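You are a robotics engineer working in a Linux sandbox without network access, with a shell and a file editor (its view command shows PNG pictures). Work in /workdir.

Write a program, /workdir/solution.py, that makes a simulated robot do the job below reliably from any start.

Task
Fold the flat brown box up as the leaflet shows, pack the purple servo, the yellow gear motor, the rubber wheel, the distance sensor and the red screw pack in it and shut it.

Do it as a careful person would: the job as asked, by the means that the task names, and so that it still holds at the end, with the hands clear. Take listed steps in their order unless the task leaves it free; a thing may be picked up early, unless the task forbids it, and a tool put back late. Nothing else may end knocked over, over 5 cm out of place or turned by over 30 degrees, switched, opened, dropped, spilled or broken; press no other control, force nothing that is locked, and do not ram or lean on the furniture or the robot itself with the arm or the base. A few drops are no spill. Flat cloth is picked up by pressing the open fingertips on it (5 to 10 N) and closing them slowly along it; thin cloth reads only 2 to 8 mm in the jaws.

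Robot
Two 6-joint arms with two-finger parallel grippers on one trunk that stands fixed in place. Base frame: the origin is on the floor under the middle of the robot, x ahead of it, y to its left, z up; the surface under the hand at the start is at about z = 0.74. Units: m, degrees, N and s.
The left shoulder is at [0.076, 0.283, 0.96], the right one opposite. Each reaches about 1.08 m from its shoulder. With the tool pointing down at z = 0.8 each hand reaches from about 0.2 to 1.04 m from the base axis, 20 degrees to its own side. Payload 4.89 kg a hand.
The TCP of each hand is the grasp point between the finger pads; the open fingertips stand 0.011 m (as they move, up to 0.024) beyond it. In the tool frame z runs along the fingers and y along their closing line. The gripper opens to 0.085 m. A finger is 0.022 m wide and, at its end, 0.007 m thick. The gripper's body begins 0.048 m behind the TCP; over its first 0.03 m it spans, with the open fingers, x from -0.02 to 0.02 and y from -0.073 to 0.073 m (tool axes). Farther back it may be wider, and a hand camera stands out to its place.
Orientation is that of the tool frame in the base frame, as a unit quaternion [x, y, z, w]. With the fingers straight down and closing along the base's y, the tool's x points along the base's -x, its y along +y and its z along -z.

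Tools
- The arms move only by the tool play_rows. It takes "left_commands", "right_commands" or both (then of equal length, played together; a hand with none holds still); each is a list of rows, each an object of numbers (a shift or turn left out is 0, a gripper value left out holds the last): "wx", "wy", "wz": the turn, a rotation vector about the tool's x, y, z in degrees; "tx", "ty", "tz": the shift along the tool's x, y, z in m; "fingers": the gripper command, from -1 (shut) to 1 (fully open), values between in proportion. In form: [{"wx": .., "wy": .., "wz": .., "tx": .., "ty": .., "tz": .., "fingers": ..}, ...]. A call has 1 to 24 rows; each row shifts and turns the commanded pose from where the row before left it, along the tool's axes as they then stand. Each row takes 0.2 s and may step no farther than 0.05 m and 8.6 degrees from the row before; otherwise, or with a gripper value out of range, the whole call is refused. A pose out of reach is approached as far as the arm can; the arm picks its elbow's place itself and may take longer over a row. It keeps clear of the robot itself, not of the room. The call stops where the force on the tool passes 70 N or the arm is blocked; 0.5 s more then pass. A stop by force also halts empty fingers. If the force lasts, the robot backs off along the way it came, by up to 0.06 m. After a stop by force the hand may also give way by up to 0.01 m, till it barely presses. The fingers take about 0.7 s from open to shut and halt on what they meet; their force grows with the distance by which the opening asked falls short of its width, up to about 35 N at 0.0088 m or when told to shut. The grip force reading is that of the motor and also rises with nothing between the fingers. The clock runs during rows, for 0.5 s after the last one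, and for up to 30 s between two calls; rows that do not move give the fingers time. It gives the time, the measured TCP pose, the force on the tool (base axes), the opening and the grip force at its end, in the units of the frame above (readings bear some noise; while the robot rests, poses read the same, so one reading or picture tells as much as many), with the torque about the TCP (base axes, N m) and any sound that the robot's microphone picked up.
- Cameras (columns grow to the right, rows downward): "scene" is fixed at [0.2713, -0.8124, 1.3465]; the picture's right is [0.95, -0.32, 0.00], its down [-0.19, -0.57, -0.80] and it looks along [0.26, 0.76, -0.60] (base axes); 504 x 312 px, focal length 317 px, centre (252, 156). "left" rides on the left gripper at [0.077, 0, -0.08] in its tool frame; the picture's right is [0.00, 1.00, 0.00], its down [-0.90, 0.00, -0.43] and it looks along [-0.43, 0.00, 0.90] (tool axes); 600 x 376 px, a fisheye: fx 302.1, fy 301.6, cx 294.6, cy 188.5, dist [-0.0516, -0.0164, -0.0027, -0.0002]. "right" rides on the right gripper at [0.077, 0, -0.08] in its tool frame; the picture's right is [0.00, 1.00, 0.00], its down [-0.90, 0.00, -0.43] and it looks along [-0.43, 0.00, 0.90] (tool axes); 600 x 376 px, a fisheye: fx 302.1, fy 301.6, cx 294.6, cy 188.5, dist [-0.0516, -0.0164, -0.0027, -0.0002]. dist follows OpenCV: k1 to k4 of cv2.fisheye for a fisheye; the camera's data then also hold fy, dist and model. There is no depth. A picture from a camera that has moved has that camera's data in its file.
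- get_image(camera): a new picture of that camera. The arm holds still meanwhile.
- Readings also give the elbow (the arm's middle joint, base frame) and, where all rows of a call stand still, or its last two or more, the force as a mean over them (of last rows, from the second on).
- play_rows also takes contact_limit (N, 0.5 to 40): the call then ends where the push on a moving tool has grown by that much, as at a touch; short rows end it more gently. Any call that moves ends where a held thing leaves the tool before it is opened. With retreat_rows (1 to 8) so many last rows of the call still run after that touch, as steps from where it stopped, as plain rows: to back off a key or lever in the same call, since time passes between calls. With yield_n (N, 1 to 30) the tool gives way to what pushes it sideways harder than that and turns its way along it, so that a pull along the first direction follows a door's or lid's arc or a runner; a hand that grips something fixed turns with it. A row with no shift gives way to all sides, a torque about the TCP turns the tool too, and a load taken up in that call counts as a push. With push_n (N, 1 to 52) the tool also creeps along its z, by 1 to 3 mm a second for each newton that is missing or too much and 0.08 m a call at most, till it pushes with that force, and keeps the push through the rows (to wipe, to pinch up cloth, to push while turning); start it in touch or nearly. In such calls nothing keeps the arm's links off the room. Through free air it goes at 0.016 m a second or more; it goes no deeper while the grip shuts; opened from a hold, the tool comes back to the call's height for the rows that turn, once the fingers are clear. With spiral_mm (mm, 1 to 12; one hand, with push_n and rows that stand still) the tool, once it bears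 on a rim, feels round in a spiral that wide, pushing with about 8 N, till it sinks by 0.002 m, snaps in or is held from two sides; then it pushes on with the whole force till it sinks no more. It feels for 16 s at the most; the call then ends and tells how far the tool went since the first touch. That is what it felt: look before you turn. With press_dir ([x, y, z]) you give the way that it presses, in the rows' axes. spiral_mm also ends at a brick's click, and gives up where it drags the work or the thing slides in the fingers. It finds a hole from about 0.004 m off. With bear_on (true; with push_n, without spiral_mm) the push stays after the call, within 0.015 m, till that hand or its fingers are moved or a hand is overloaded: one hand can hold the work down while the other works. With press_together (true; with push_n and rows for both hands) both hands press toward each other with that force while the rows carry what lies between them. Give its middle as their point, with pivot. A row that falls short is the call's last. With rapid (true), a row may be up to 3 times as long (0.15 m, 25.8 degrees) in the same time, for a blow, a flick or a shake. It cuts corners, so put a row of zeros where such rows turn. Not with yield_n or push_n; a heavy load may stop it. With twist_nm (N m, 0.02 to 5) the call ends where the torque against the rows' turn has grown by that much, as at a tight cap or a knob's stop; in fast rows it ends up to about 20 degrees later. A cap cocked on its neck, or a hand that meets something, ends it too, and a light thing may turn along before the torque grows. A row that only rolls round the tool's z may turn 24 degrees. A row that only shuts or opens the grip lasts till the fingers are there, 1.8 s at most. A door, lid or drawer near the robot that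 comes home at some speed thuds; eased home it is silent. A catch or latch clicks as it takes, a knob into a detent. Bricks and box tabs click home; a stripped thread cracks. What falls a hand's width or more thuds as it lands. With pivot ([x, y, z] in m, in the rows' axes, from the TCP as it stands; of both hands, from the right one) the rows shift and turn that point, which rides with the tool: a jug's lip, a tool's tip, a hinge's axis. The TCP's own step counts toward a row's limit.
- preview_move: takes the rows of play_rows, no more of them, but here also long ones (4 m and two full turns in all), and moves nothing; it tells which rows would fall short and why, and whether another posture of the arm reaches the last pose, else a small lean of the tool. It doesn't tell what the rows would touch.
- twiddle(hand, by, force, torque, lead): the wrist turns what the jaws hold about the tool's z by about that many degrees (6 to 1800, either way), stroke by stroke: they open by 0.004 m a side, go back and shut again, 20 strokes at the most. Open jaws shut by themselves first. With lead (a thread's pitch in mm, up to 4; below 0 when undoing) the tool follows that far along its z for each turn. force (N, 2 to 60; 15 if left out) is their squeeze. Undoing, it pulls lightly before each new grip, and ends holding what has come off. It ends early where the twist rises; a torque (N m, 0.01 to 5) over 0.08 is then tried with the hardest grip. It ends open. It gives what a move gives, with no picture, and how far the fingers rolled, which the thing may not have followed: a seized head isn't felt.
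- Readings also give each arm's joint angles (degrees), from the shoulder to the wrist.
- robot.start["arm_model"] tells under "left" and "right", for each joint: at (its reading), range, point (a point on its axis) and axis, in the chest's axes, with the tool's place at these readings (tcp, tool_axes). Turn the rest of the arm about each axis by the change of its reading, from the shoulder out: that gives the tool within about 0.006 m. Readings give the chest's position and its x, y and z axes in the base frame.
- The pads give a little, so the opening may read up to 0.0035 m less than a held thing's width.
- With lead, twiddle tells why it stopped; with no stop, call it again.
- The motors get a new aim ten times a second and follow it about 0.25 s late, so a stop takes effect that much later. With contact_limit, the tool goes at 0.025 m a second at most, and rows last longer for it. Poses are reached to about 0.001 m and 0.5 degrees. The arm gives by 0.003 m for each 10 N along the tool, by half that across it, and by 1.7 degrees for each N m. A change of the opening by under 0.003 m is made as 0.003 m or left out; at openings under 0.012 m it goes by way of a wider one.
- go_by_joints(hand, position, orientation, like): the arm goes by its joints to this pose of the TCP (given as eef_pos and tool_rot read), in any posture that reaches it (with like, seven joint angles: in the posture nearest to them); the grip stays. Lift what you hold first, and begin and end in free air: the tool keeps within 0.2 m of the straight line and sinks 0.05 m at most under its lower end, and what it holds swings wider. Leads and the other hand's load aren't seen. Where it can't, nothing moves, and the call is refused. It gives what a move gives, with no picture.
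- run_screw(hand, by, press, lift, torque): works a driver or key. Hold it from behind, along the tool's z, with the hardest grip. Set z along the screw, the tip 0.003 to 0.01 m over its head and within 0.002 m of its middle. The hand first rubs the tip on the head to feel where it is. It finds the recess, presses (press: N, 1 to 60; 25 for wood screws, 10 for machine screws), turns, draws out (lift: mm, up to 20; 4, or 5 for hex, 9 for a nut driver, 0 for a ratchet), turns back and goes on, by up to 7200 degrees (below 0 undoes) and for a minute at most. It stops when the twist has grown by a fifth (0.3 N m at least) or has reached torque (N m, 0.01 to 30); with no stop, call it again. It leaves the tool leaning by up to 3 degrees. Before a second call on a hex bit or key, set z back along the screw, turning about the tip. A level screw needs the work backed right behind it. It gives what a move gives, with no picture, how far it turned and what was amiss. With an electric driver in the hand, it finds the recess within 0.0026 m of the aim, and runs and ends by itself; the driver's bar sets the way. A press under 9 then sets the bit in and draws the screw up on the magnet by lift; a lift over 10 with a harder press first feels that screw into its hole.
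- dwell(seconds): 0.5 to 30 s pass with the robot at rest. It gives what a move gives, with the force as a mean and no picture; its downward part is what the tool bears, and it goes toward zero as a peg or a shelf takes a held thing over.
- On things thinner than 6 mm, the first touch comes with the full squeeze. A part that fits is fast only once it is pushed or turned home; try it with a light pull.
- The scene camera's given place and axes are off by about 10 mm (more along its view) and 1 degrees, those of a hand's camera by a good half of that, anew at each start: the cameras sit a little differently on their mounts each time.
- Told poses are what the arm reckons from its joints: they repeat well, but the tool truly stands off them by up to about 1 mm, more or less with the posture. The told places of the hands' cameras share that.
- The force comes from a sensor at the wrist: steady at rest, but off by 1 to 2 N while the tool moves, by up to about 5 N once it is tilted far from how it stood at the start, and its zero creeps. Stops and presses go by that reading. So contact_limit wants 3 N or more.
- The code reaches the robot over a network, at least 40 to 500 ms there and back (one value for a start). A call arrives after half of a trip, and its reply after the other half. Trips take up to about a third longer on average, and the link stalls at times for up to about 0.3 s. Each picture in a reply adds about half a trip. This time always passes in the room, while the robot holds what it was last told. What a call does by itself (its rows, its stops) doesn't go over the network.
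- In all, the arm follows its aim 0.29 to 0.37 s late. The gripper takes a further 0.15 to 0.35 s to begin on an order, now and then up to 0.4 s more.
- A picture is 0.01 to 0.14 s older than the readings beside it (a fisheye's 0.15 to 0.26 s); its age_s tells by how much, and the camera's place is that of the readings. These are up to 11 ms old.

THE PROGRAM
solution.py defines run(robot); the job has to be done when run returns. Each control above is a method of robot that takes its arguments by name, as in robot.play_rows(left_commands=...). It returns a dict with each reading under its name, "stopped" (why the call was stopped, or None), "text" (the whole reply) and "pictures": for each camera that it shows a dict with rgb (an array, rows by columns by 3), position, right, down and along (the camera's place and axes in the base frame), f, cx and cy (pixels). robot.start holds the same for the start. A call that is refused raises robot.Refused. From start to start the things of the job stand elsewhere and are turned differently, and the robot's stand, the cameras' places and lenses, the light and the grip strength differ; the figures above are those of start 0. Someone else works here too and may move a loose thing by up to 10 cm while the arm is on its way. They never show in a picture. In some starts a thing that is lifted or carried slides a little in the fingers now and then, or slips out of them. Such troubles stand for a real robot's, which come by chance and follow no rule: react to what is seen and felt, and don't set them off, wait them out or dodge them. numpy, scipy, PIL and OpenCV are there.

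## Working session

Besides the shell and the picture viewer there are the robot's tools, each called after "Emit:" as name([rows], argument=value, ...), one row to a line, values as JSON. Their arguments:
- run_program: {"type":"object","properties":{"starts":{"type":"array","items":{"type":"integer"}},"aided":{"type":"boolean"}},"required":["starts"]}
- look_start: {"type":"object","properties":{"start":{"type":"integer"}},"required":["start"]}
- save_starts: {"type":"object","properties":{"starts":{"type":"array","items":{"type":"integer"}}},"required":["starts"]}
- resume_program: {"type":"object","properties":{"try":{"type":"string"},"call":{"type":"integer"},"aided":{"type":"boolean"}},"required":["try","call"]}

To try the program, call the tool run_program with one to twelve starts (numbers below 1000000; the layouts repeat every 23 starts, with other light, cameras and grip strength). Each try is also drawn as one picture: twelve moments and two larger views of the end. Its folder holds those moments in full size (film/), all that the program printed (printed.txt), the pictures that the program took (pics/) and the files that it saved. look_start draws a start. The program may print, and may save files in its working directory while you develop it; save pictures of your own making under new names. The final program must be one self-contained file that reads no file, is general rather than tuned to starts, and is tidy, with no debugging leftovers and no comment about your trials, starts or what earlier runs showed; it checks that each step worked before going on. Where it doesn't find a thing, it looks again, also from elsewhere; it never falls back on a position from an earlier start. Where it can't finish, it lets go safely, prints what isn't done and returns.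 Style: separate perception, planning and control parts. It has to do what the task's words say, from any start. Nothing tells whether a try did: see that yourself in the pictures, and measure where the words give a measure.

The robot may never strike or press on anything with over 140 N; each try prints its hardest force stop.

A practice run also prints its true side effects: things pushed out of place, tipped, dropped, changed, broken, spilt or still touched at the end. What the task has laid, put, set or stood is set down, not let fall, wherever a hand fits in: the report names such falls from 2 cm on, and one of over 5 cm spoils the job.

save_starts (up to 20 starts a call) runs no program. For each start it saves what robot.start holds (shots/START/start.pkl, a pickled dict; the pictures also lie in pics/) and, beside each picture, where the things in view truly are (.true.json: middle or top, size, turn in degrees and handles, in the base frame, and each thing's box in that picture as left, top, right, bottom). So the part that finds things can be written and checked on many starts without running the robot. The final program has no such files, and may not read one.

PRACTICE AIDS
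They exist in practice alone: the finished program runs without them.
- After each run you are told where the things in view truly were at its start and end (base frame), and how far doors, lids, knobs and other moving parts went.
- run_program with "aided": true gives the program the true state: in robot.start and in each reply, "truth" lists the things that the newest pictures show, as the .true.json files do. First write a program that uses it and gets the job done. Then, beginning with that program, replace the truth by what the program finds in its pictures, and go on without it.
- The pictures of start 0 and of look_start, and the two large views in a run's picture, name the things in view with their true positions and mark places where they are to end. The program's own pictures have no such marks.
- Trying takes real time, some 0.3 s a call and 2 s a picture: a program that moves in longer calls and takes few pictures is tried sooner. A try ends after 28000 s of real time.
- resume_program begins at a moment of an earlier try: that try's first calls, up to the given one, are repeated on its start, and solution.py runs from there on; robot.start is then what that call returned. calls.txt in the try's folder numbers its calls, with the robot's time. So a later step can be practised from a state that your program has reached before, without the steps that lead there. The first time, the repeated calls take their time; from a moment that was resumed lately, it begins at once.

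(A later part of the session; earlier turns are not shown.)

Emit:
run_program(starts=[165,179,144,145,146,147,148,149], aided=true)

```text
start 165: the program ran to its end; ended at 1146 s after 547 calls; force stops 0; side effects: none; picture: runs/062_start165/film.png
truly, at the start (base frame, m): flat brown box middle [0.739, -0.155, 0.741], turned 168.0 degrees; purple servo middle [0.604, 0.093, 0.75], turned -44.0 degrees; flat brown box inside top [0.738, -0.157, 0.743], turned 168.0 degrees; yellow gear motor middle [0.983, -0.015, 0.749], turned 12.0 degrees; rubber wheel middle [0.709, 0.099, 0.749], turned -69.0 degrees; distance sensor middle [0.938, -0.117, 0.749], turned -22.0 degrees; red screw pack middle [0.782, 0.116, 0.749], turned -60.0 degrees; flat brown box right lid wing middle [0.59, -0.353, 0.741], turned to 0.0 degrees (shut 90.0, open 0.0); flat brown box right back ear middle [0.604, -0.241, 0.741], turned to 0.0 degrees (shut 90.0, open 0.0); flat brown box lid middle [0.691, -0.371, 0.741], turned to 0.0 degrees (shut 90.0, open 0.0); flat brown box back wall middle [0.714, -0.266, 0.741], turned to -0.0 degrees (shut 90.0, open 0.0); flat brown box right side middle [0.628, -0.131, 0.741], turned to -0.0 degrees (shut 90.0, open 0.0); flat brown box lid flap middle [0.669, -0.472, 0.741], turned to 0.0 degrees (shut 90.0, open 0.0); flat brown box left lid wing middle [0.79, -0.397, 0.741], turned to 0.0 degrees (shut 90.0, open 0.0); flat brown box left back ear middle [0.825, -0.29, 0.741], turned to 0.0 degrees (shut 90.0, open 0.0); flat brown box right front ear middle [0.652, -0.021, 0.741], turned to -0.0 degrees (shut 90.0, open 0.0)
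truly, at the end (base frame, m): 
truly, parts that move: flat brown box right lid wing turns from 90 (shut) to 0 (open) degrees: 0 at the start, 0 to 168.7 on the way, 88.6 at the end; flat brown box right back ear turns from 90 (shut) to 0 (open) degrees: 0 at the start, -58.5 to 169.4 on the way, 90 at the end; flat brown box lid turns from 90 (shut) to 0 (open) degrees: 0 at the start, -0.2 to 90.5 on the way, 90.5 at the end; flat brown box back wall turns from 90 (shut) to 0 (open) degrees: -0 at the start, -0.2 to 90.5 on the way, 90.3 at the end; flat brown box right side turns from 90 (shut) to 0 (open) degrees: -0 at the start, -0 to 156.3 on the way, 89.3 at the end; flat brown box lid flap turns from 90 (shut) to 0 (open) degrees: 0 at the start, 0 to 135.1 on the way, 89.7 at the end; flat brown box left lid wing turns from 90 (shut) to 0 (open) degrees: 0 at the start, 0 to 171.9 on the way, 90.2 at the end; flat brown box left back ear turns from 90 (shut) to 0 (open) degrees: 0 at the start, -35.3 to 168.3 on the way, 90 at the end
#13 not all: box True leaf 1 parts 4
#42 83s @739,-156,-13 e0.3,-0.4,-0.2 leaf 1077,-282,872 notruth ser -1,-0,-1 mot 3,-1,0 whe -0,1,0 sen 3,1,-0 pac -1,1,0
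#103 TROUBLE the left hand is blocked
#117 box moved 29 e0.3,-1.1,-0.1
  437 r 7r 42.6,-33.3,12.7 F 1,-2,2 g36.0 stopped in row 7 ( stopped in row 7 (right hand): the force on the tool changed by as muc
  454 r 7r 45.9,37.6,18.0 F 2,-2,0 g22.0 stopped in row 7 (r stopped in row 7 (right hand): the force on the tool changed by as muc
#457 see yellow gear motor 15.9,-0.2,4.0
  473 l 7r -30.1,-36.2,13.3 F 0,-0,1 g41.2 stopped in row 7  stopped in row 7 (left hand): the force on the tool changed by as much
  492 r 7r -2.6,14.3,16.3 F 1,-0,1 g15.7 stopped in row 7 (r stopped in row 7 (right hand): the force on the tool changed by as muc
  511 l 7r -46.1,41.2,12.4 F 0,-0,0 g33.9 stopped in row 7 ( stopped in row 7 (left hand): the force on the tool changed by as much
#545 box moved 17 e-0.3,-1.6,0.0
The box is folded, packed and shut.
calls 547 sim 1146s real 1177s cpu 57s

start 179: the program ran to its end; ended at 693 s after 378 calls; force stops 0; side effects: none; picture: runs/062_start179/film.png
truly, at the start (base frame, m): flat brown box middle [0.651, -0.154, 0.741], turned -103.0 degrees; purple servo middle [0.424, 0.001, 0.75], turned 129.0 degrees; flat brown box inside top [0.653, -0.155, 0.743], turned -103.0 degrees; yellow gear motor middle [0.506, 0.108, 0.749], turned -153.0 degrees; rubber wheel middle [0.387, -0.052, 0.749], turned -146.0 degrees; distance sensor middle [0.634, 0.138, 0.749], turned -124.0 degrees; red screw pack middle [0.571, 0.218, 0.749], turned 144.0 degrees; flat brown box right side middle [0.626, -0.265, 0.741], turned to -0.0 degrees (shut 90.0, open 0.0); flat brown box right back ear middle [0.735, -0.29, 0.741], turned to 0.0 degrees (shut 90.0, open 0.0); flat brown box back wall middle [0.762, -0.18, 0.741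], turned to -0.0 degrees (shut 90.0, open 0.0); flat brown box right front ear middle [0.516, -0.239, 0.741], turned to -0.0 degrees (shut 90.0, open 0.0); flat brown box right lid wing middle [0.847, -0.305, 0.741], turned to 0.0 degrees (shut 90.0, open 0.0); flat brown box front wall middle [0.541, -0.129, 0.741], turned to -0.0 degrees (shut 90.0, open 0.0); flat brown box lid middle [0.867, -0.205, 0.741], turned to 0.0 degrees (shut 90.0, open 0.0); flat brown box left side middle [0.677, -0.044, 0.741], turned to -0.0 degrees (shut 90.0, open 0.0); flat brown box left back ear middle [0.787, -0.07, 0.741], turned to 0.0 degrees (shut 90.0, open 0.0)
truly, at the end (base frame, m): flat brown box middle [0.616, -0.147, 0.742], turned -104.0 degrees; purple servo middle [0.424, 0.001, 0.75], turned 129.0 degrees; flat brown box inside top [0.617, -0.147, 0.743], turned -104.0 degrees; yellow gear motor middle [0.506, 0.108, 0.749], turned -153.0 degrees; rubber wheel middle [0.387, -0.052, 0.749], turned -146.0 degrees; distance sensor middle [0.634, 0.138, 0.749], turned -124.0 degrees; red screw pack middle [0.571, 0.218, 0.749], turned 144.0 degrees; door lever middle [0.644, 0.66, 1.021], turned to -0.0 degrees (shut 0.0, open 40.0); door middle [0.44, 0.864, 0.999], turned to 0.0 degrees (shut 0.0, open 100.0)
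truly, parts that move: flat brown box right side turns from 90 (shut) to 0 (open) degrees: -0 at the start, -0 to 155.5 on the way, 88.7 at the end; flat brown box right back ear turns from 90 (shut) to 0 (open) degrees: 0 at the start, -55.7 to 168.9 on the way, 87.1 at the end; flat brown box back wall turns from 90 (shut) to 0 (open) degrees: -0 at the start, -0.1 to 0.6 on the way, -0 at the end; flat brown box right front ear turns from 90 (shut) to 0 (open) degrees: -0 at the start, -55.8 to 144.3 on the way, 89.6 at the end; flat brown box right lid wing turns from 90 (shut) to 0 (open) degrees: 0 at the start, 0 to 0.5 on the way, 0.5 at the end; flat brown box front wall turns from 90 (shut) to 0 (open) degrees: -0 at the start, -0 to 90 on the way, 89.5 at the end; flat brown box lid turns from 90 (shut) to 0 (open) degrees: 0 at the start, -0.2 to 0.1 on the way, 0 at the end; flat brown box left side turns from 90 (shut) to 0 (open) degrees: -0 at the start, -0 to 152.5 on the way, 88.7 at the end
#37 68s @650,-156,77 e-2.0,0.9,-0.2 leaf 937,31,872 notruth ser 2,1,-3 mot 2,-2,0 whe 1,-1,0 sen -0,-2,-0 pac 2,0,0
  235 l 4r 0.6,83.1,9.6 F 1,-0,0 g22.4 stopped in row 4 (lef stopped in row 4 (left hand): the held thing left the tool; the comman
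#307 566s BAD fw=0/0 e-1.4,2.3,-0.6
#330 box moved 4 e-1.5,3.9,-0.9
#330 605s BAD fw=1/0 e-1.5,3.9,-0.9
#335 box moved 0 e-1.5,3.9,-0.9
#353 box moved 3 e-2.0,5.0,-1.2
#353 643s BAD fw=1/0 e-2.0,5.0,-1.2
#358 box moved 0 e-2.1,5.0,-1.3
#376 box moved 3 e-2.0,6.2,-1.7
#376 682s BAD fw=1/0 e-2.0,6.2,-1.7
#376 TROUBLE it did not hold
Not done, as it did not hold: fold the wings, the flap and the back wall; pack the purple servo; pack the yellow gear motor; pack the rubber wheel; pack the distance sensor; pack the red screw pack; shut the lid
calls 378 sim 693s real 783s cpu 37s

start 144: the program ran to its end; ended at 1219 s after 524 calls; force stops 0; side effects: none; picture: runs/062_start144/film.png
truly, at the start (base frame, m): flat brown box middle [0.364, -0.032, 0.741], turned 175.0 degrees; purple servo middle [0.323, 0.213, 0.75], turned 119.0 degrees; flat brown box inside top [0.364, -0.033, 0.743], turned 175.0 degrees; yellow gear motor middle [0.414, 0.222, 0.749], turned -1.0 degrees; rubber wheel middle [0.62, 0.165, 0.749], turned -113.0 degrees; distance sensor middle [0.545, 0.166, 0.749], turned -15.0 degrees; red screw pack middle [0.615, -0.037, 0.749], turned -104.0 degrees; flat brown box left side middle [0.477, -0.042, 0.741], turned to -0.0 degrees (shut 90.0, open 0.0); flat brown box left back ear middle [0.467, -0.154, 0.741], turned to 0.0 degrees (shut 90.0, open 0.0); box leaflet middle [0.805, -0.186, 0.873], turned -91.0 degrees; flat brown box left front ear middle [0.487, 0.07, 0.741], turned to -0.0 degrees (shut 90.0, open 0.0); flat brown box left lid wing middle [0.446, -0.265, 0.741], turned to 0.0 degrees (shut 90.0, open 0.0); flat brown box back wall middle [0.354, -0.144, 0.741], turned to -0.0 degrees (shut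 90.0, open 0.0); flat brown box front wall middle [0.374, 0.081, 0.741], turned to -0.0 degrees (shut 90.0, open 0.0); flat brown box lid middle [0.344, -0.252, 0.741], turned to 0.0 degrees (shut 90.0, open 0.0); flat brown box wall top middle [0.377, 0.111, 0.741], turned to -0.0 degrees (shut 90.0, open 0.0)
truly, at the end (base frame, m): flat brown box inside top [0.349, -0.012, 0.743], turned -180.0 degrees
truly, parts that move: flat brown box left side turns from 90 (shut) to 0 (open) degrees: -0 at the start, -0 to 152.7 on the way, 89.4 at the end; flat brown box left back ear turns from 90 (shut) to 0 (open) degrees: 0 at the start, -45.1 to 168.3 on the way, 89.9 at the end; flat brown box left front ear turns from 90 (shut) to 0 (open) degrees: -0 at the start, -45.2 to 144.5 on the way, 89.6 at the end; flat brown box left lid wing turns from 90 (shut) to 0 (open) degrees: 0 at the start, 0 to 172 on the way, 91.2 at the end; flat brown box back wall turns from 90 (shut) to 0 (open) degrees: -0 at the start, -0.2 to 90.5 on the way, 89.6 at the end; flat brown box front wall turns from 90 (shut) to 0 (open) degrees: -0 at the start, -0 to 91.1 on the way, 89.5 at the end; flat brown box lid turns from 90 (shut) to 0 (open) degrees: 0 at the start, -0.3 to 91.8 on the way, 91.8 at the end; flat brown box wall top turns from 90 (shut) to 0 (open) degrees: -0 at the start, -0 to 114.6 on the way, 80.8 at the end
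#34 70s @364,-32,-5 e0.2,-0.6,-0.1 leaf -3,-1,0 ser -0,-0,-2 mot 1,1,-0 whe -1,1,0 sen 1,0,0 pac 0,1,0
  231 l 4r -1.0,75.7,11.3 F 2,2,-0 g26.7 stopped in row 3 (l stopped in row 3 (left hand): the held thing left the tool; the comman
  412 l 7r 42.2,-46.6,11.1 F 1,1,0 g36.0 stopped in row 7 (l stopped in row 7 (left hand): the force on the tool changed by as much
  488 l 7r -46.0,40.6,14.2 F -0,0,1 g34.0 stopped in row 4 ( stopped in row 4 (left hand): the force on the tool changed by as much
#522 box moved 21 e-0.2,-1.3,-0.2
The box is folded, packed and shut.
calls 524 sim 1219s real 1170s cpu 60s

start 145: the program ran to its end; ended at 1121 s after 534 calls; force stops 0; side effects: none; picture: runs/062_start145/film.png
truly, at the start (base frame, m): flat brown box middle [0.494, -0.218, 0.741], turned 171.0 degrees; purple servo middle [0.347, 0.114, 0.75], turned 153.0 degrees; flat brown box inside top [0.493, -0.22, 0.743], turned 171.0 degrees; yellow gear motor middle [0.431, 0.073, 0.749], turned -85.0 degrees; rubber wheel middle [0.577, 0.101, 0.749], turned 137.0 degrees; distance sensor middle [0.662, 0.108, 0.749], turned 122.0 degrees; red screw pack middle [0.68, -0.008, 0.749], turned -166.0 degrees; box leaflet middle [0.829, -0.413, 0.873], turned -81.0 degrees; flat brown box left back ear middle [0.588, -0.347, 0.741], turned to 0.0 degrees (shut 90.0, open 0.0); flat brown box left side middle [0.606, -0.235, 0.741], turned to -0.0 degrees (shut 90.0, open 0.0); flat brown box left lid wing middle [0.561, -0.456, 0.741], turned to 0.0 degrees (shut 90.0, open 0.0); flat brown box left front ear middle [0.622, -0.124, 0.741], turned to -0.0 degrees (shut 90.0, open 0.0); flat brown box back wall middle [0.477, -0.33, 0.741],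 turned to -0.0 degrees (shut 90.0, open 0.0); flat brown box lid middle [0.46, -0.437, 0.741], turned to 0.0 degrees (shut 90.0, open 0.0); flat brown box front wall middle [0.511, -0.106, 0.741], turned to -0.0 degrees (shut 90.0, open 0.0); flat brown box inner wall middle [0.52, -0.048, 0.741], turned to -0.0 degrees (shut 90.0, open 0.0)
truly, at the end (base frame, m): 
truly, parts that move: flat brown box left back ear turns from 90 (shut) to 0 (open) degrees: 0 at the start, -38.1 to 170 on the way, 90 at the end; flat brown box left side turns from 90 (shut) to 0 (open) degrees: -0 at the start, -0 to 150.7 on the way, 89.4 at the end; flat brown box left lid wing turns from 90 (shut) to 0 (open) degrees: 0 at the start, 0 to 168.2 on the way, 88.4 at the end; flat brown box left front ear turns from 90 (shut) to 0 (open) degrees: -0 at the start, -38.2 to 145.4 on the way, 89.6 at the end; flat brown box back wall turns from 90 (shut) to 0 (open) degrees: -0 at the start, -0.2 to 90.5 on the way, 87.5 at the end; flat brown box lid turns from 90 (shut) to 0 (open) degrees: 0 at the start, -0.5 to 91.4 on the way, 91.1 at the end; flat brown box front wall turns from 90 (shut) to 0 (open) degrees: -0 at the start, -0 to 90.4 on the way, 89.5 at the end; flat brown box inner wall turns from 90 (shut) to 0 (open) degrees: -0 at the start, -0 to 109.3 on the way, 96.8 at the end
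#31 box moved 2 e5.1,-2.3,0.0
#31 60s @495,-219,-9 e1.1,-1.1,-0.0 leaf 8,-5,0 ser 1,-2,-2 mot -0,1,1 whe -1,-1,0 sen -1,-3,1 pac -3,1,1
#73 slip
  228 l 4r -0.1,67.1,41.6 F -1,-1,2 g44.7 stopped in row 2 ( stopped in row 2 (left hand): the held thing left the tool; the comman
  230 l 4r -1.3,69.7,28.3 F -3,9,-4 g37.5 stopped in row 3 ( stopped in row 3 (left hand): the held thing left the tool; the comman
#325 drag left (25, 40, 0)
  428 l 7r 42.6,-33.9,11.2 F 0,-1,1 g36.0 stopped in row 7 ( stopped in row 7 (left hand): the force on the tool changed by as much
  446 l 7r 46.9,27.5,12.6 F 0,-0,1 g21.9 stopped in row 7 (l stopped in row 7 (left hand): the force on the tool changed by as much
  499 l 7r -46.1,40.3,13.5 F -1,-1,1 g33.9 stopped in row 6  stopped in row 6 (left hand): the force on the tool changed by as much
#532 box moved 15 e1.2,-1.3,-0.1
The box is folded, packed and shut.
calls 534 sim 1121s real 1125s cpu 74s

start 146: the program ran to its end; ended at 721 s after 363 calls; force stops 0; side effects: none; picture: runs/062_start146/film.png
truly, at the start (base frame, m): flat brown box middle [0.439, -0.162, 0.741], turned 157.0 degrees; purple servo middle [0.355, 0.093, 0.75], turned 132.0 degrees; flat brown box inside top [0.439, -0.164, 0.743], turned 157.0 degrees; yellow gear motor middle [0.698, 0.088, 0.749], turned -170.0 degrees; rubber wheel middle [0.478, 0.092, 0.749], turned -9.0 degrees; distance sensor middle [0.554, 0.143, 0.749], turned -68.0 degrees; red screw pack middle [0.684, 0.007, 0.749], turned 21.0 degrees; box leaflet middle [0.713, -0.357, 0.873], turned -98.0 degrees; flat brown box left side middle [0.543, -0.207, 0.741], turned to -0.0 degrees (shut 90.0, open 0.0); flat brown box left back ear middle [0.498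, -0.31, 0.741], turned to 0.0 degrees (shut 90.0, open 0.0); door lever middle [0.972, 0.411, 1.021], turned to -0.0 degrees (shut 0.0, open 40.0); flat brown box left front ear middle [0.588, -0.104, 0.741], turned to -0.0 degrees (shut 90.0, open 0.0); flat brown box left lid wing middle [0.444, -0.409, 0.741], turned to 0.0 degrees (shut 90.0, open 0.0); flat brown box back wall middle [0.394, -0.266, 0.741], turned to -0.0 degrees (shut 90.0, open 0.0); flat brown box front wall middle [0.484, -0.058, 0.741], turned to -0.0 degrees (shut 90.0, open 0.0); flat brown box wall top middle [0.496, -0.031, 0.741], turned to -0.0 degrees (shut 90.0, open 0.0)
truly, at the end (base frame, m): flat brown box middle [0.422, -0.156, 0.741], turned 157.0 degrees; purple servo middle [0.355, 0.093, 0.75], turned 132.0 degrees; flat brown box inside top [0.422, -0.157, 0.743], turned 157.0 degrees; yellow gear motor middle [0.698, 0.088, 0.749], turned -170.0 degrees; rubber wheel middle [0.478, 0.092, 0.749], turned -9.0 degrees; distance sensor middle [0.554, 0.143, 0.749], turned -68.0 degrees; red screw pack middle [0.684, 0.007, 0.749], turned 21.0 degrees; flat brown box lid flap middle [0.297, -0.455, 0.742], turned to 0.0 degrees (shut 90.0, open 0.0); flat brown box left lid wing middle [0.43, -0.402, 0.742], turned to 0.0 degrees (shut 90.0, open 0.0); flat brown box lid middle [0.337, -0.36, 0.742], turned to -0.0 degrees (shut 90.0, open 0.0); flat brown box left back ear middle [0.459, -0.256, 0.778], turned to 98.5 degrees (shut 90.0, open 0.0)
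truly, parts that move: flat brown box left side turns from 90 (shut) to 0 (open) degrees: -0 at the start, -0 to 151.6 on the way, 62.8 at the end; flat brown box left back ear turns from 90 (shut) to 0 (open) degrees: 0 at the start, -41.2 to 172 on the way, 98.5 at the end; door lever turns from 0 (shut) to 40 (open) degrees: -0 at the start, -0 to -0 on the way, -0 at the end; flat brown box left front ear turns from 90 (shut) to 0 (open) degrees: -0 at the start, -41.2 to 146 on the way, 74.8 at the end; flat brown box left lid wing turns from 90 (shut) to 0 (open) degrees: 0 at the start, 0 to 0 on the way, 0 at the end; flat brown box back wall turns from 90 (shut) to 0 (open) degrees: -0 at the start, -0 to 0.5 on the way, 0 at the end; flat brown box front wall turns from 90 (shut) to 0 (open) degrees: -0 at the start, -0.1 to 92.1 on the way, 46.4 at the end; flat brown box wall top turns from 90 (shut) to 0 (open) degrees: -0 at the start, -0 to 57.6 on the way, 25.8 at the end
#34 61s @441,-163,-23 e1.9,-0.3,0.0 leaf 2,4,0 ser -0,-1,-3 mot -5,1,-2 whe 2,0,0 sen 0,2,0 pac 3,-1,-2
#73 slip
#238 TROUBLE the inner wall did not go home
  274 l 4r -2.3,68.1,6.9 F -1,-0,-0 g44.0 stopped in row 4 ( stopped in row 4 (left hand): the held thing left the tool; the comman
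#304 605s BAD fbe=60/85 e1.9,-0.4,-0.2
#323 643s BAD fbe=67/91 e1.5,-0.8,-0.1
#342 678s BAD fbe=68/96 e1.8,-0.6,-0.1
#361 713s BAD fbe=67/98 e1.9,-0.8,0.0
#361 TROUBLE it did not hold
Not done, as it did not hold: fold the wings, the flap and the back wall; pack the purple servo; pack the yellow gear motor; pack the rubber wheel; pack the distance sensor; pack the red screw pack; shut the lid
calls 363 sim 721s real 798s cpu 63s

start 147: the program ran to its end; ended at 1138 s after 605 calls; force stops 0; side effects: none; picture: runs/062_start147/film.png
truly, at the start (base frame, m): flat brown box middle [0.449, -0.128, 0.741], turned -174.0 degrees; purple servo middle [0.331, 0.21, 0.75], turned -54.0 degrees; flat brown box inside top [0.449, -0.129, 0.743], turned -174.0 degrees; yellow gear motor middle [0.604, 0.075, 0.749], turned 154.0 degrees; rubber wheel middle [0.312, 0.073, 0.749], turned 165.0 degrees; distance sensor middle [0.451, 0.136, 0.749], turned -159.0 degrees; red screw pack middle [0.661, -0.015, 0.749], turned -1.0 degrees; flat brown box left side middle [0.562, -0.117, 0.741], turned to -0.0 degrees (shut 90.0, open 0.0); flat brown box left back ear middle [0.572, -0.229, 0.741], turned to 0.0 degrees (shut 90.0, open 0.0); flat brown box back wall middle [0.46, -0.24, 0.741], turned to -0.0 degrees (shut 90.0, open 0.0); flat brown box left front ear middle [0.551, -0.005, 0.741], turned to -0.0 degrees (shut 90.0, open 0.0); flat brown box front wall middle [0.438, -0.015, 0.741], turned to -0.0 degrees (shut 90.0, open 0.0); flat brown box wall top middle [0.435, 0.015, 0.741], turned to -0.0 degrees (shut 90.0, open 0.0); flat brown box left lid wing middle [0.573, -0.341, 0.741], turned to 0.0 degrees (shut 90.0,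 open 0.0); flat brown box right side middle [0.336, -0.139, 0.741], turned to -0.0 degrees (shut 90.0, open 0.0); box leaflet middle [0.729, -0.348, 0.873], turned -87.0 degrees
truly, at the end (base frame, m): 
truly, parts that move: flat brown box left side turns from 90 (shut) to 0 (open) degrees: -0 at the start, -0 to 150.5 on the way, 89.4 at the end; flat brown box left back ear turns from 90 (shut) to 0 (open) degrees: 0 at the start, -37.3 to 168.7 on the way, 89.8 at the end; flat brown box back wall turns from 90 (shut) to 0 (open) degrees: -0 at the start, -0.2 to 90.5 on the way, 90.3 at the end; flat brown box left front ear turns from 90 (shut) to 0 (open) degrees: -0 at the start, -37.3 to 142.4 on the way, 89.6 at the end; flat brown box front wall turns from 90 (shut) to 0 (open) degrees: -0 at the start, -0 to 90.1 on the way, 89.5 at the end; flat brown box wall top turns from 90 (shut) to 0 (open) degrees: -0 at the start, -0 to 114.5 on the way, 81 at the end; flat brown box left lid wing turns from 90 (shut) to 0 (open) degrees: 0 at the start, 0 to 172 on the way, 92.1 at the end; flat brown box right side turns from 90 (shut) to 0 (open) degrees: -0 at the start, -0 to 161.4 on the way, 89.4 at the end
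#35 61s @449,-127,6 e0.4,0.4,0.1 leaf -2,3,0 ser -2,0,0 mot 0,-2,-1 whe 0,-1,0 sen -1,-1,0 pac 1,1,1
  230 l 4r 0.4,82.1,11.4 F -1,-0,-0 g15.6 stopped in row 4 ( stopped in row 4 (left hand): the held thing left the tool; the comman
#300 551s BAD fw=2/0 e0.3,1.1,0.1
#317 slip
#322 slip
#327 slip
#340 632s BAD fw=2/0 e1.1,0.9,-0.3
#355 slip
#360 slip
#374 box moved 6 e2.1,1.5,-1.0
#374 692s BAD fw=3/1 e2.1,1.5,-1.0
#379 box moved 1 e1.8,1.9,-1.0
#397 box moved 4 e1.7,2.4,-1.0
#402 box moved 1 e2.4,2.5,-1.0
#421 box moved 2 e2.2,2.4,-0.8
#426 box moved 1 e1.5,2.8,-0.7
#444 box moved 4 e1.1,3.6,-0.7
  536 l 7r -29.9,-36.4,10.0 F -0,-1,1 g42.0 stopped in row 7 stopped in row 7 (left hand): the force on the tool changed by as much
  570 l 7r -45.8,40.5,14.3 F -0,-2,1 g34.0 stopped in row 5  stopped in row 5 (left hand): the force on the tool changed by as much
#603 box moved 17 e1.2,0.8,0.2
The box is folded, packed and shut.
calls 605 sim 1138s real 1187s cpu 63s

start 148: the program ran to its end; ended at 267 s after 129 calls; force stops 0; side effects: none; picture: runs/062_start148/film.png
truly, at the start (base frame, m): flat brown box middle [0.322, -0.077, 0.741], turned 179.0 degrees; purple servo middle [0.274, 0.184, 0.75], turned 111.0 degrees; flat brown box inside top [0.322, -0.078, 0.743], turned 179.0 degrees; yellow gear motor middle [0.432, 0.153, 0.749], turned 166.0 degrees; rubber wheel middle [0.536, 0.118, 0.749], turned -12.0 degrees; distance sensor middle [0.527, 0.188, 0.749], turned 56.0 degrees; red screw pack middle [0.612, 0.099, 0.749], turned 82.0 degrees; box leaflet middle [0.699, -0.22, 0.873], turned -74.0 degrees; flat brown box left side middle [0.436, -0.078, 0.741], turned to -0.0 degrees (shut 90.0, open 0.0); flat brown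 box left back ear middle [0.434, -0.19, 0.741], turned to 0.0 degrees (shut 90.0, open 0.0); door lever middle [0.922, 0.461, 1.021], turned to -0.0 degrees (shut 0.0, open 40.0); flat brown box left front ear middle [0.436, 0.035, 0.741], turned to -0.0 degrees (shut 90.0, open 0.0); flat brown box left lid wing middle [0.423, -0.302, 0.741], turned to 0.0 degrees (shut 90.0, open 0.0); flat brown box back wall middle [0.321, -0.19, 0.741], turned to -0.0 degrees (shut 90.0, open 0.0); flat brown box front wall middle [0.323, 0.037, 0.741], turned to -0.0 degrees (shut 90.0, open 0.0); flat brown box lid middle [0.32, -0.298, 0.741], turned to 0.0 degrees (shut 90.0, open 0.0)
truly, at the end (base frame, m): flat brown box middle [0.322, -0.076, 0.741], turned 179.0 degrees; purple servo middle [0.274, 0.184, 0.75], turned 111.0 degrees; flat brown box inside top [0.322, -0.078, 0.743], turned 179.0 degrees; yellow gear motor middle [0.432, 0.153, 0.749], turned 166.0 degrees; rubber wheel middle [0.536, 0.118, 0.749], turned -12.0 degrees; distance sensor middle [0.527, 0.188, 0.749], turned 56.0 degrees; red screw pack middle [0.612, 0.099, 0.749], turned 82.0 degrees; flat brown box lid flap middle [0.319, -0.401, 0.742], turned to -0.0 degrees (shut 90.0, open 0.0); flat brown box left lid wing middle [0.423, -0.302, 0.742], turned to -0.0 degrees (shut 90.0, open 0.0); flat brown box lid middle [0.32, -0.297, 0.742], turned to -0.0 degrees (shut 90.0, open 0.0)
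truly, parts that move: flat brown box left side turns from 90 (shut) to 0 (open) degrees: -0 at the start, -0 to 15.2 on the way, 15.2 at the end; flat brown box left back ear turns from 90 (shut) to 0 (open) degrees: 0 at the start, 0 to 0 on the way, 0 at the end; door lever turns from 0 (shut) to 40 (open) degrees: -0 at the start, -0 to -0 on the way, -0 at the end; flat brown box left front ear turns from 90 (shut) to 0 (open) degrees: -0 at the start, -0 to -0 on the way, -0 at the end; flat brown box left lid wing turns from 90 (shut) to 0 (open) degrees: 0 at the start, 0 to 0 on the way, -0 at the end; flat brown box back wall turns from 90 (shut) to 0 (open) degrees: -0 at the start, -0 to 0.1 on the way, 0 at the end; flat brown box front wall turns from 90 (shut) to 0 (open) degrees: -0 at the start, -0 to -0 on the way, 0 at the end; flat brown box lid turns from 90 (shut) to 0 (open) degrees: 0 at the start, 0 to 0 on the way, -0 at the end
#34 61s @322,-77,-1 e0.2,0.2,0.2 leaf -2,11,0 ser 2,-1,-2 mot -0,-1,-1 whe 1,1,0 sen 2,-1,-0 pac 1,-1,-1
  45 l 4r 157.2,0.7,129.0 F 0,0,0 g0.0 stopped in row 1 (rig stopped in row 1 (right hand): the arm was blocked (arm near the robot
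#45 TROUBLE the left hand is blocked
  68 l 4r 157.8,-0.2,131.5 F 0,0,1 g0.0 stopped in row 1 (ri stopped in row 1 (right hand): the arm was blocked (arm near the robot
#68 TROUBLE the left hand is blocked
#104 208s BAD fs=14/15 e0.1,-0.1,0.2
  116 l 4r 158.9,-0.8,130.3 F -0,0,0 g0.0 stopped in row 1 ( stopped in row 1 (right hand): the arm was blocked (arm near the robot
#116 TROUBLE the left hand is blocked
#127 TROUBLE the left hand is blocked
Not done, as the left hand is blocked: fold the sides; turn the ears in; lock the front wall; fold the wings, the flap and the back wall; pack the purple servo; pack the yellow gear motor; pack the rubber wheel; pack the distance sensor; pack the red screw pack; shut the lid
calls 129 sim 267s real 287s cpu 21s

start 149: the program ran to its end; ended at 1281 s after 623 calls; force stops 2, the hardest at 70 N; side effects: none; picture: runs/062_start149/film.png
truly, at the start (base frame, m): flat brown box middle [0.4, -0.16, 0.741], turned -178.0 degrees; purple servo middle [0.317, 0.118, 0.75], turned -63.0 degrees; flat brown box inside top [0.4, -0.161, 0.743], turned -178.0 degrees; yellow gear motor middle [0.473, 0.101, 0.749], turned 174.0 degrees; rubber wheel middle [0.602, -0.039, 0.749], turned -151.0 degrees; distance sensor middle [0.46, 0.175, 0.749], turned -20.0 degrees; red screw pack middle [0.62, 0.137, 0.749], turned 42.0 degrees; flat brown box left side middle [0.513, -0.156, 0.741], turned to -0.0 degrees (shut 90.0, open 0.0); flat brown box left back ear middle [0.516, -0.268, 0.741], turned to 0.0 degrees (shut 90.0, open 0.0); flat brown box left front ear middle [0.509, -0.043, 0.741], turned to -0.0 degrees (shut 90.0, open 0.0); flat brown box back wall middle [0.404, -0.273, 0.741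], turned to -0.0 degrees (shut 90.0, open 0.0); box leaflet middle [0.708, -0.365, 0.873], turned -76.0 degrees; flat brown box front wall middle [0.396, -0.046, 0.741], turned to -0.0 degrees (shut 90.0, open 0.0); flat brown box wall top middle [0.395, -0.016, 0.741], turned to -0.0 degrees (shut 90.0, open 0.0); flat brown box left lid wing middle [0.51, -0.381, 0.741], turned to 0.0 degrees (shut 90.0, open 0.0); flat brown box inner wall middle [0.394, 0.013, 0.741], turned to -0.0 degrees (shut 90.0, open 0.0)
truly, at the end (base frame, m): box leaflet middle [0.708, -0.365, 0.873], turned -76.0 degrees
truly, parts that move: flat brown box left side turns from 90 (shut) to 0 (open) degrees: -0 at the start, -0 to 150.5 on the way, 89.3 at the end; flat brown box left back ear turns from 90 (shut) to 0 (open) degrees: 0 at the start, -37.4 to 170.6 on the way, 90 at the end; flat brown box left front ear turns from 90 (shut) to 0 (open) degrees: -0 at the start, -37.4 to 142.8 on the way, 89.6 at the end; flat brown box back wall turns from 90 (shut) to 0 (open) degrees: -0 at the start, -0.2 to 90.5 on the way, 90.1 at the end; flat brown box front wall turns from 90 (shut) to 0 (open) degrees: -0 at the start, -0 to 90 on the way, 89.5 at the end; flat brown box wall top turns from 90 (shut) to 0 (open) degrees: -0 at the start, -0 to 113.6 on the way, 81.1 at the end; flat brown box left lid wing turns from 90 (shut) to 0 (open) degrees: 0 at the start, 0 to 172 on the way, 90.4 at the end; flat brown box inner wall turns from 90 (shut) to 0 (open) degrees: -0 at the start, -0 to 108.2 on the way, 98 at the end
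#32 box moved 2 e4.5,0.4,0.2
#32 59s @400,-159,2 e0.2,0.2,0.2 leaf 7,4,0 ser -2,-0,-2 mot 0,-1,0 whe -2,0,0 sen NONE pac 2,2,0
  48 r 8r -153.5,-0.2,-0.2 F 1,1,1 g0.0 stopped in row 4 (ri stopped in row 4 (right hand): the force on the tool passed its limit 
#48 TROUBLE the right hand is blocked
  75 r 8r -152.3,0.4,0.1 F -0,0,0 g0.0 stopped in row 5 (rig stopped in row 5 (right hand): the force on the tool passed its limit 
#75 TROUBLE the right hand is blocked
  280 l 4r -0.2,74.3,11.9 F 1,-3,-1 g32.4 stopped in row 2 ( stopped in row 2 (left hand): the held thing left the tool; the comman
#353 716s BAD fw=5/4 e0.2,2.0,0.6
#377 box moved 4 e-0.2,2.9,1.3
#393 drag left (25, 0, 10)
#490 TROUBLE the purple servo is not in the jaws
  534 l 7r 46.3,27.3,11.7 F -0,1,1 g22.0 stopped in row 7 (l stopped in row 7 (left hand): the force on the tool changed by as much
  588 l 7r -46.0,40.3,13.9 F -1,0,0 g33.8 stopped in row 6 ( stopped in row 6 (left hand): the force on the tool changed by as much
#621 box moved 18 e1.1,-0.5,0.1
The box is folded, packed and shut.
calls 623 sim 1281s real 1478s cpu 101s
```

```bash
cd /workdir/dev; echo 179; ./lg 062_start179 286 331 70 | grep -v "^ *[0-9]* [lr] [0-9]*r .*,1[23][0-9]\.[0-9] F" ; grep -n plan ../runs/062_start179/log.txt | tail -5; echo 147; ./lg 062_start147 283 375 70 | grep -v "^ *[0-9]* [lr] [0-9]*r .*,1[23][0-9]\.[0-9] F"; grep plan ../runs/062_start147/log.txt | grep -n "fw\|nw"
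```

```text
179
#289 box moved 1 e-1.8,0.9,-0.1
  290 r 4r 0.8,-199.6,61.8 F -0,0,-1 g0.0 
  291 r 7r 0.5,-199.6,13.6 F -0,1,-0 g0.0 
  292 r 10rP 0.5,-199.8,5.9 F -3,15,44 g0.0 
  293 r 4rP 0.3,-200.0,5.9 F 1,0,44 g0.0 
  294 l 4r 143.7,-185.2,62.2 F 0,-1,0 g0.0 
  295 l 8r 144.7,-185.6,9.2 F 1,-0,0 g0.0 
  296 l 2r 144.7,-185.5,4.9 F 1,0,-0 g0.0 
  297 l 14r 144.2,-185.4,1.2 F -0,-2,4 g0.0 
  298 l 8r 132.8,-185.1,2.1 F 4,0,6 g0.0 
  299 l 7r 117.2,-184.7,31.2 F 0,-0,0 g0.0 
  300 l 13r 61.1,-184.5,7.9 F 1,-0,1 g0.0 
  301 l 12r 110.4,-184.6,42.6 F -0,0,1 g0.0 
  303 r 4r -0.3,-194.2,8.0 F 1,0,-1 g0.0 
#307 box moved 3 e-1.4,2.3,-0.6
#307 566s BAD fw=0/0 e-1.4,2.3,-0.6
#312 box moved 0 e-1.8,2.2,-0.6
  313 r 4r 0.6,-200.3,61.3 F 0,1,-1 g0.0 
  314 r 7r -0.2,-200.9,13.0 F -0,0,-0 g0.0 
  315 r 10rP -0.2,-200.9,6.0 F -3,15,45 g0.0 
  316 r 5rP -0.1,-200.9,5.9 F 1,-1,44 g0.0 
  317 l 4r 144.4,-183.9,63.1 F 1,-0,0 g0.0 
  318 l 8r 144.6,-185.1,9.6 F 1,0,0 g0.0 
  319 l 2r 144.6,-185.2,4.8 F 0,-0,1 g0.0 
  320 l 14r 144.6,-184.8,1.2 F 0,-2,4 g0.0 
  321 l 8r 132.6,-184.7,2.3 F 4,0,7 g0.0 
  322 l 7r 117.7,-184.6,31.0 F 1,-1,0 g0.0 
  323 l 13r 61.1,-184.8,5.5 F 0,-0,1 g0.0 
  324 l 12r 110.7,-184.7,41.8 F 1,0,1 g0.0 
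  326 r 4r -0.6,-195.4,7.9 F -0,0,-0 g0.0 
#330 box moved 4 e-1.5,3.9,-0.9
#330 605s BAD fw=1/0 e-1.5,3.9,-0.9
236: plan nbe r at -83,-124,13 z-0.2,0.2,-1.0 aid 0,30 z-0.0,-0.4,-0.9
254: plan fw l at 144,-185,9 z0.0,-0.3,-0.9 aid 0,-200 z0.3,0.3,-0.9
275: plan fw l at 144,-185,9 z0.0,-0.3,-0.9 aid 0,-200 z0.3,0.3,-0.9
296: plan fw l at 144,-185,9 z0.0,-0.3,-0.9 aid 0,-200 z0.3,0.3,-0.9
317: plan fw l at 144,-185,9 z0.0,-0.3,-0.9 aid 0,-200 z0.3,0.3,-0.9
147
  283 r 4r -50.0,-200.8,61.9 F 0,-1,-1 g0.0 
  284 r 7r -49.8,-200.9,13.7 F -1,1,-0 g0.0 
  285 r 10rP -50.1,-201.0,6.5 F -6,5,44 g0.0 
  286 r 3rP -50.1,-201.1,6.4 F -2,1,46 g0.0 
  287 l 4r 144.4,-185.4,62.1 F -0,1,-0 g0.0 
  288 l 8r 144.4,-185.4,9.5 F 0,-0,-0 g0.0 
  289 l 2r 144.2,-185.2,4.8 F 1,-0,-0 g0.0 
  290 l 14r 144.9,-184.4,1.5 F 1,-1,3 g0.0 
  291 l 8r 132.8,-184.0,1.3 F 4,-1,4 g0.0 
  292 l 7r 116.8,-183.9,31.0 F 1,0,-1 g0.0 
  293 l 13r 60.9,-184.5,8.6 F 0,0,-0 g0.0 
  294 l 12r 109.9,-183.6,42.5 F -0,-0,-0 g0.0 
  296 r 4r -52.2,-199.2,17.7 F 0,-1,-2 g0.0 
#300 box moved 1 e0.3,1.1,0.1
#300 551s BAD fw=2/0 e0.3,1.1,0.1
  301 r 17r -84.3,-429.7,329.9 F 0,1,-1 g0.0 
#306 box moved 1 e0.6,0.7,0.1
  307 l 4r -50.4,-170.0,61.7 F 1,-0,-1 g0.0 
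  308 l 7r -50.2,-170.2,14.2 F -0,-0,-1 g0.0 
  309 l 10rP -50.0,-170.4,8.5 F -3,11,45 g0.0 
  310 l 4rP -49.9,-170.2,8.6 F 0,-5,45 g0.0 
  311 r 4r 143.7,-185.1,62.1 F 1,-1,-1 g0.0 
  312 r 8r 144.4,-185.8,7.2 F 0,0,-0 g0.0 
  313 r 2r 144.0,-186.1,2.7 F 0,0,-0 g0.0 
  314 r 9r 144.1,-186.0,0.0 F -2,2,5 g0.0 
  315 r 3r 144.3,-186.1,0.0 F -1,2,2 g0.0 
  316 r 8r 133.0,-185.6,0.1 F 8,2,-0 g0.0 
  317 r 7r 118.4,-186.0,28.8 F 0,1,-0 g0.0 
#317 slip
  318 r 3r 144.6,-185.7,28.3 F -1,1,-1 g0.0 
  319 r 5r 143.4,-185.3,2.8 F -0,0,-1 g0.0 
  320 r 9r 143.2,-185.4,0.0 F -1,-0,2 g0.0 
  321 r 8r 132.3,-185.3,-0.3 F 6,2,2 g0.0 
  322 r 7r 116.7,-184.9,28.5 F -0,0,-1 g0.0 
#322 slip
  323 r 3r 144.1,-185.3,28.3 F -0,1,-1 g0.0 
  324 r 5r 144.4,-184.8,2.4 F -1,-0,-0 g0.0 
  325 r 9r 144.0,-184.7,-0.1 F -2,1,4 g0.0 
  326 r 8r 132.3,-184.8,-0.1 F 4,-0,2 g0.0 
  327 r 7r 116.4,-184.9,28.1 F 0,1,-1 g0.0 
#327 slip
  328 r 3r 144.1,-184.5,28.6 F -1,1,-0 g0.0 
  329 r 5r 143.8,-184.7,2.6 F 0,1,-0 g0.0 
  330 r 9r 143.9,-185.2,-0.1 F -0,0,4 g0.0 
  331 r 8r 132.1,-185.1,0.1 F 3,1,2 g0.0 
  332 r 7r 116.6,-185.2,28.2 F -0,1,-1 g0.0 
  333 r 13r 60.3,-185.1,2.7 F -1,1,2 g0.0 
  334 r 12r 109.6,-185.6,39.1 F -0,1,-1 g0.0 
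  336 l 4r -50.9,-166.7,9.2 F -0,-2,1 g0.0 
#340 box moved 7 e1.1,0.9,-0.3
#340 632s BAD fw=2/0 e1.1,0.9,-0.3
#345 box moved 1 e1.4,1.1,-0.3
  346 l 4r -50.5,-169.3,61.9 F 1,-0,-1 g0.0 
  347 l 7r -50.3,-169.4,13.9 F 1,0,-1 g0.0 
  348 l 10rP -50.5,-169.4,8.7 F -3,11,45 g0.0 
  349 l 4rP -50.5,-169.3,8.9 F 2,-2,44 g0.0 
  350 r 4r 143.7,-184.4,62.8 F 0,-0,-0 g0.0 
  351 r 8r 143.8,-184.3,7.1 F -0,1,-0 g0.0 
  352 r 2r 143.7,-184.1,2.7 F 0,0,0 g0.0 
  353 r 9r 143.6,-184.3,-0.2 F 1,0,3 g0.0 
  354 r 8r 132.5,-184.4,0.0 F 6,1,3 g0.0 
  355 r 7r 116.6,-184.1,28.4 F 0,0,-1 g0.0 
#355 slip
  356 r 3r 143.5,-184.2,28.7 F -1,0,-0 g0.0 
  357 r 5r 144.3,-184.8,2.0 F -1,1,-1 g0.0 
  358 r 9r 144.6,-185.0,0.0 F -2,1,3 g0.0 
  359 r 8r 132.3,-185.4,-0.1 F 4,0,2 g0.0 
  360 r 7r 117.5,-185.2,28.5 F -0,0,-2 g0.0 
#360 slip
  361 r 3r 144.1,-185.0,27.8 F -1,1,-1 g0.0 
  362 r 5r 143.9,-185.6,3.4 F -0,1,-0 g0.0 
  363 r 9r 144.6,-184.9,-0.2 F 0,-1,1 g0.0 
  364 r 3r 144.6,-184.9,-0.2 F -1,0,4 g0.0 
  365 r 8r 131.9,-185.1,-0.1 F 3,1,3 g0.0 
  366 r 7r 117.3,-185.3,28.6 F -0,1,-1 g0.0 
  367 r 13r 61.2,-184.7,2.5 F -1,1,7 g0.0 
  368 r 12r 110.2,-185.1,40.2 F -2,1,-1 g0.0 
  370 l 4r -51.2,-166.3,9.4 F 0,-2,2 g0.0 
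#374 box moved 6 e2.1,1.5,-1.0
#374 692s BAD fw=3/1 e2.1,1.5,-1.0
8: plan fw l at 0,202,7 z0.0,0.0,-1.0 aid 0,0 z0.3,0.3,-0.9
9: plan fw l at -0,114,63 z-0.0,-0.8,-0.6 aid 0,-50 z0.3,0.3,-0.9
12: plan fw l at 144,-185,9 z0.0,-0.3,-0.9 aid -50,-200 z0.0,0.4,-0.9
13: plan fw r at 144,-185,7 z0.0,0.0,-1.0 aid -50,-170 z0.4,-0.4,-0.8
14: plan fw r at 144,-185,7 z0.0,0.0,-1.0 aid -50,-170 z0.4,-0.4,-0.8
15: plan fw r at 144,-225,7 z0.0,0.0,-1.0 aid -50,-200 z0.4,-0.4,-0.8
16: plan nw l at -144,-225,9 z-0.0,-0.3,-0.9 aid 25,-260 z-0.2,0.2,-1.0
```

```bash
cd /workdir/dev && echo 148; ./lg 062_start148 35 46 300; ./lg 062_start148 85 128 70;  grep plan ../runs/062_start148/log.txt; echo 149; ./lg 062_start149 36 50 260;  grep plan ../runs/062_start149/log.txt | head -4
```

```text
148
  35 l 24r 140.7,111.5,169.2 F 1,0,0 g0.0 
  36 l 7r 157.0,0.3,128.7 F 0,0,0 g0.0 
  37 r 15r -51.1,0.9,131.5 F -1,-1,-0 g0.0 
#40 box moved 1 e-0.3,-0.3,0.2
  41 r 4r -49.7,-0.4,61.8 F -1,-0,0 g0.0 
  42 r 7r -49.6,-0.6,13.2 F -1,-0,0 g0.0 
  43 r 10rP -49.6,-0.5,6.9 F -2,-4,19 g0.0 
  44 r 3rP -49.6,-0.4,6.8 F -2,-5,29 g0.0 
  45 l 4r 157.2,0.7,129.0 F 0,0,0 g0.0 stopped in row 1 (right hand): the arm was blocked (arm near the robot's body); the commanded pose is now the measured one
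#45 TROUBLE the left hand is blocked
  46 l 2r 157.0,0.6,130.3 F -0,0,0 g0.0 
#85 box moved 1 e0.3,-0.0,0.2
  86 l 4r -49.5,0.5,62.0 F -1,-1,0 g0.0 
  87 l 7r -49.4,0.5,13.7 F -1,-2,-0 g0.0 
  88 l 10rP -49.6,0.4,6.9 F -5,5,45 g0.0 
  89 l 4rP -49.5,0.5,7.0 F -3,-3,46 g0.0 
  90 r 4r 158.2,0.2,62.1 F 0,-0,0 g0.0 
  91 r 8r 157.9,0.5,7.2 F 0,-0,0 g0.0 
  92 r 2r 157.9,0.6,2.6 F 0,-0,0 g0.0 
  93 r 9r 158.2,0.6,-0.4 F 0,-1,3 g0.0 
  94 r 2r 158.3,0.6,-0.4 F -2,-1,6 g0.0 
  95 r 8r 150.3,0.3,-0.1 F 14,-2,2 g0.0 
  96 r 7r 131.8,0.2,35.9 F 0,-0,0 g0.0 
  97 r 13r 56.3,-0.1,2.5 F 1,-2,5 g0.0 
  98 r 13r 122.2,0.4,47.8 F -0,-0,0 g0.0 
  99 r 5r 121.9,0.6,130.3 F 0,-0,-0 g0.0 
  100 l 4r -50.5,2.8,13.3 F -1,-2,-0 g0.0 
  101 l 6r -50.5,2.8,130.4 F -1,-1,-0 g0.0 
#104 box moved 1 e0.1,-0.1,0.2
#104 208s BAD fs=14/15 e0.1,-0.1,0.2
  105 r 24r 88.2,-414.4,299.5 F 0,-0,0 g0.0 
  106 r 5r 83.3,-484.0,327.3 F 0,-0,0 g0.0 
  107 l 21r 158.5,-1.0,130.1 F -0,0,1 g0.0 
  108 r 16r -50.5,-0.3,128.9 F -1,-1,0 g0.0 
#111 box moved 1 e-0.7,-0.3,0.2
  112 r 4r -50.0,-0.3,61.7 F -1,-1,0 g0.0 
  113 r 7r -49.6,-0.6,12.9 F -1,-1,0 g0.0 
  114 r 10rP -49.7,-0.5,7.0 F -2,-4,20 g0.0 
  115 r 3rP -49.7,-0.5,6.9 F -3,-6,32 g0.0 
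  116 l 4r 158.9,-0.8,130.3 F -0,0,0 g0.0 stopped in row 1 (right hand
#116 TROUBLE the left hand is blocked
  117 r 14r -49.3,-2.9,130.2 F -1,-1,-0 g0.0 
  119 l 24r 108.5,222.5,289.6 F 0,-0,0 g0.0 
  120 l 7r 95.9,277.4,329.5 F 0,0,0 g0.0 
  121 r 12r 101.5,-322.8,330.5 F 0,-0,0 g0.0 
  124 l 6r 236.8,198.0,329.0 F 0,0,1 g0.0 
  125 r 6r 240.1,-181.0,329.6 F 0,-1,0 g0.0 
#127 box moved 0 e-0.5,-0.1,0.2
#127 TROUBLE the left hand is blocked
  128 l 11r 72.7,556.6,332.0 F 0,-0,0 g0.0 
 plan fs l at 158,0,7 z0.0,0.0,-1.0 aid -50,0 z0.4,-0.0,-0.9
 plan fs l at 158,0,7 z0.0,0.0,-1.0 aid -50,0 z0.4,-0.0,-0.9
 plan fs r at 158,0,7 z0.0,0.0,-1.0 aid -50,0 z0.3,-0.3,-0.9
 plan fs l at 158,0,7 z0.0,0.0,-1.0 aid -50,0 z0.4,-0.0,-0.9
149
#38 box moved 1 e0.8,0.1,0.2
  39 l 4r 50.2,-0.2,61.9 F -0,-1,-2 g0.0 
  40 l 7r 50.4,-0.9,13.5 F -0,-1,-2 g0.0 
  41 l 10rP 50.6,-1.1,7.0 F -12,8,47 g0.0 
  42 l 4rP 50.3,-1.1,7.1 F 1,-4,42 g0.0 
  43 r 4r -157.4,-0.0,62.1 F -0,0,-0 g0.0 
  44 r 8r -157.6,0.3,6.5 F -0,-0,-0 g0.0 
  45 r 2r -157.9,0.6,2.7 F -0,-0,-0 g0.0 
  46 r 9r -157.6,0.3,0.0 F 1,-1,6 g0.0 
  47 r 3r -157.7,0.4,0.0 F 1,-1,3 g0.0 
  48 r 8r -153.5,-0.2,-0.2 F 1,1,1 g0.0 stopped in row 4 (right hand): the force on the tool passed its limit at 70 N (the readings are from after the stop); the commanded pose is now the measured one
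#48 TROUBLE the right hand is blocked
  49 r 13r -158.8,1.6,130.6 F -0,-0,-1 g0.0 
  50 l 12r 47.6,1.2,129.1 F -0,-1,-2 g0.0 
 plan ns r at -158,0,7 z0.0,0.0,-1.0 aid 50,0 z-0.3,-0.3,-0.9
 plan ns r at -158,0,7 z0.0,0.0,-1.0 aid 50,0 z-0.3,-0.3,-0.9
 plan ns l at -158,0,7 z0.0,0.0,-1.0 aid 50,-25 z-0.3,0.3,-0.9
 plan fs l at 158,25,9 z0.0,-0.3,-0.9 aid -25,30 z0.3,0.3,-0.9
```

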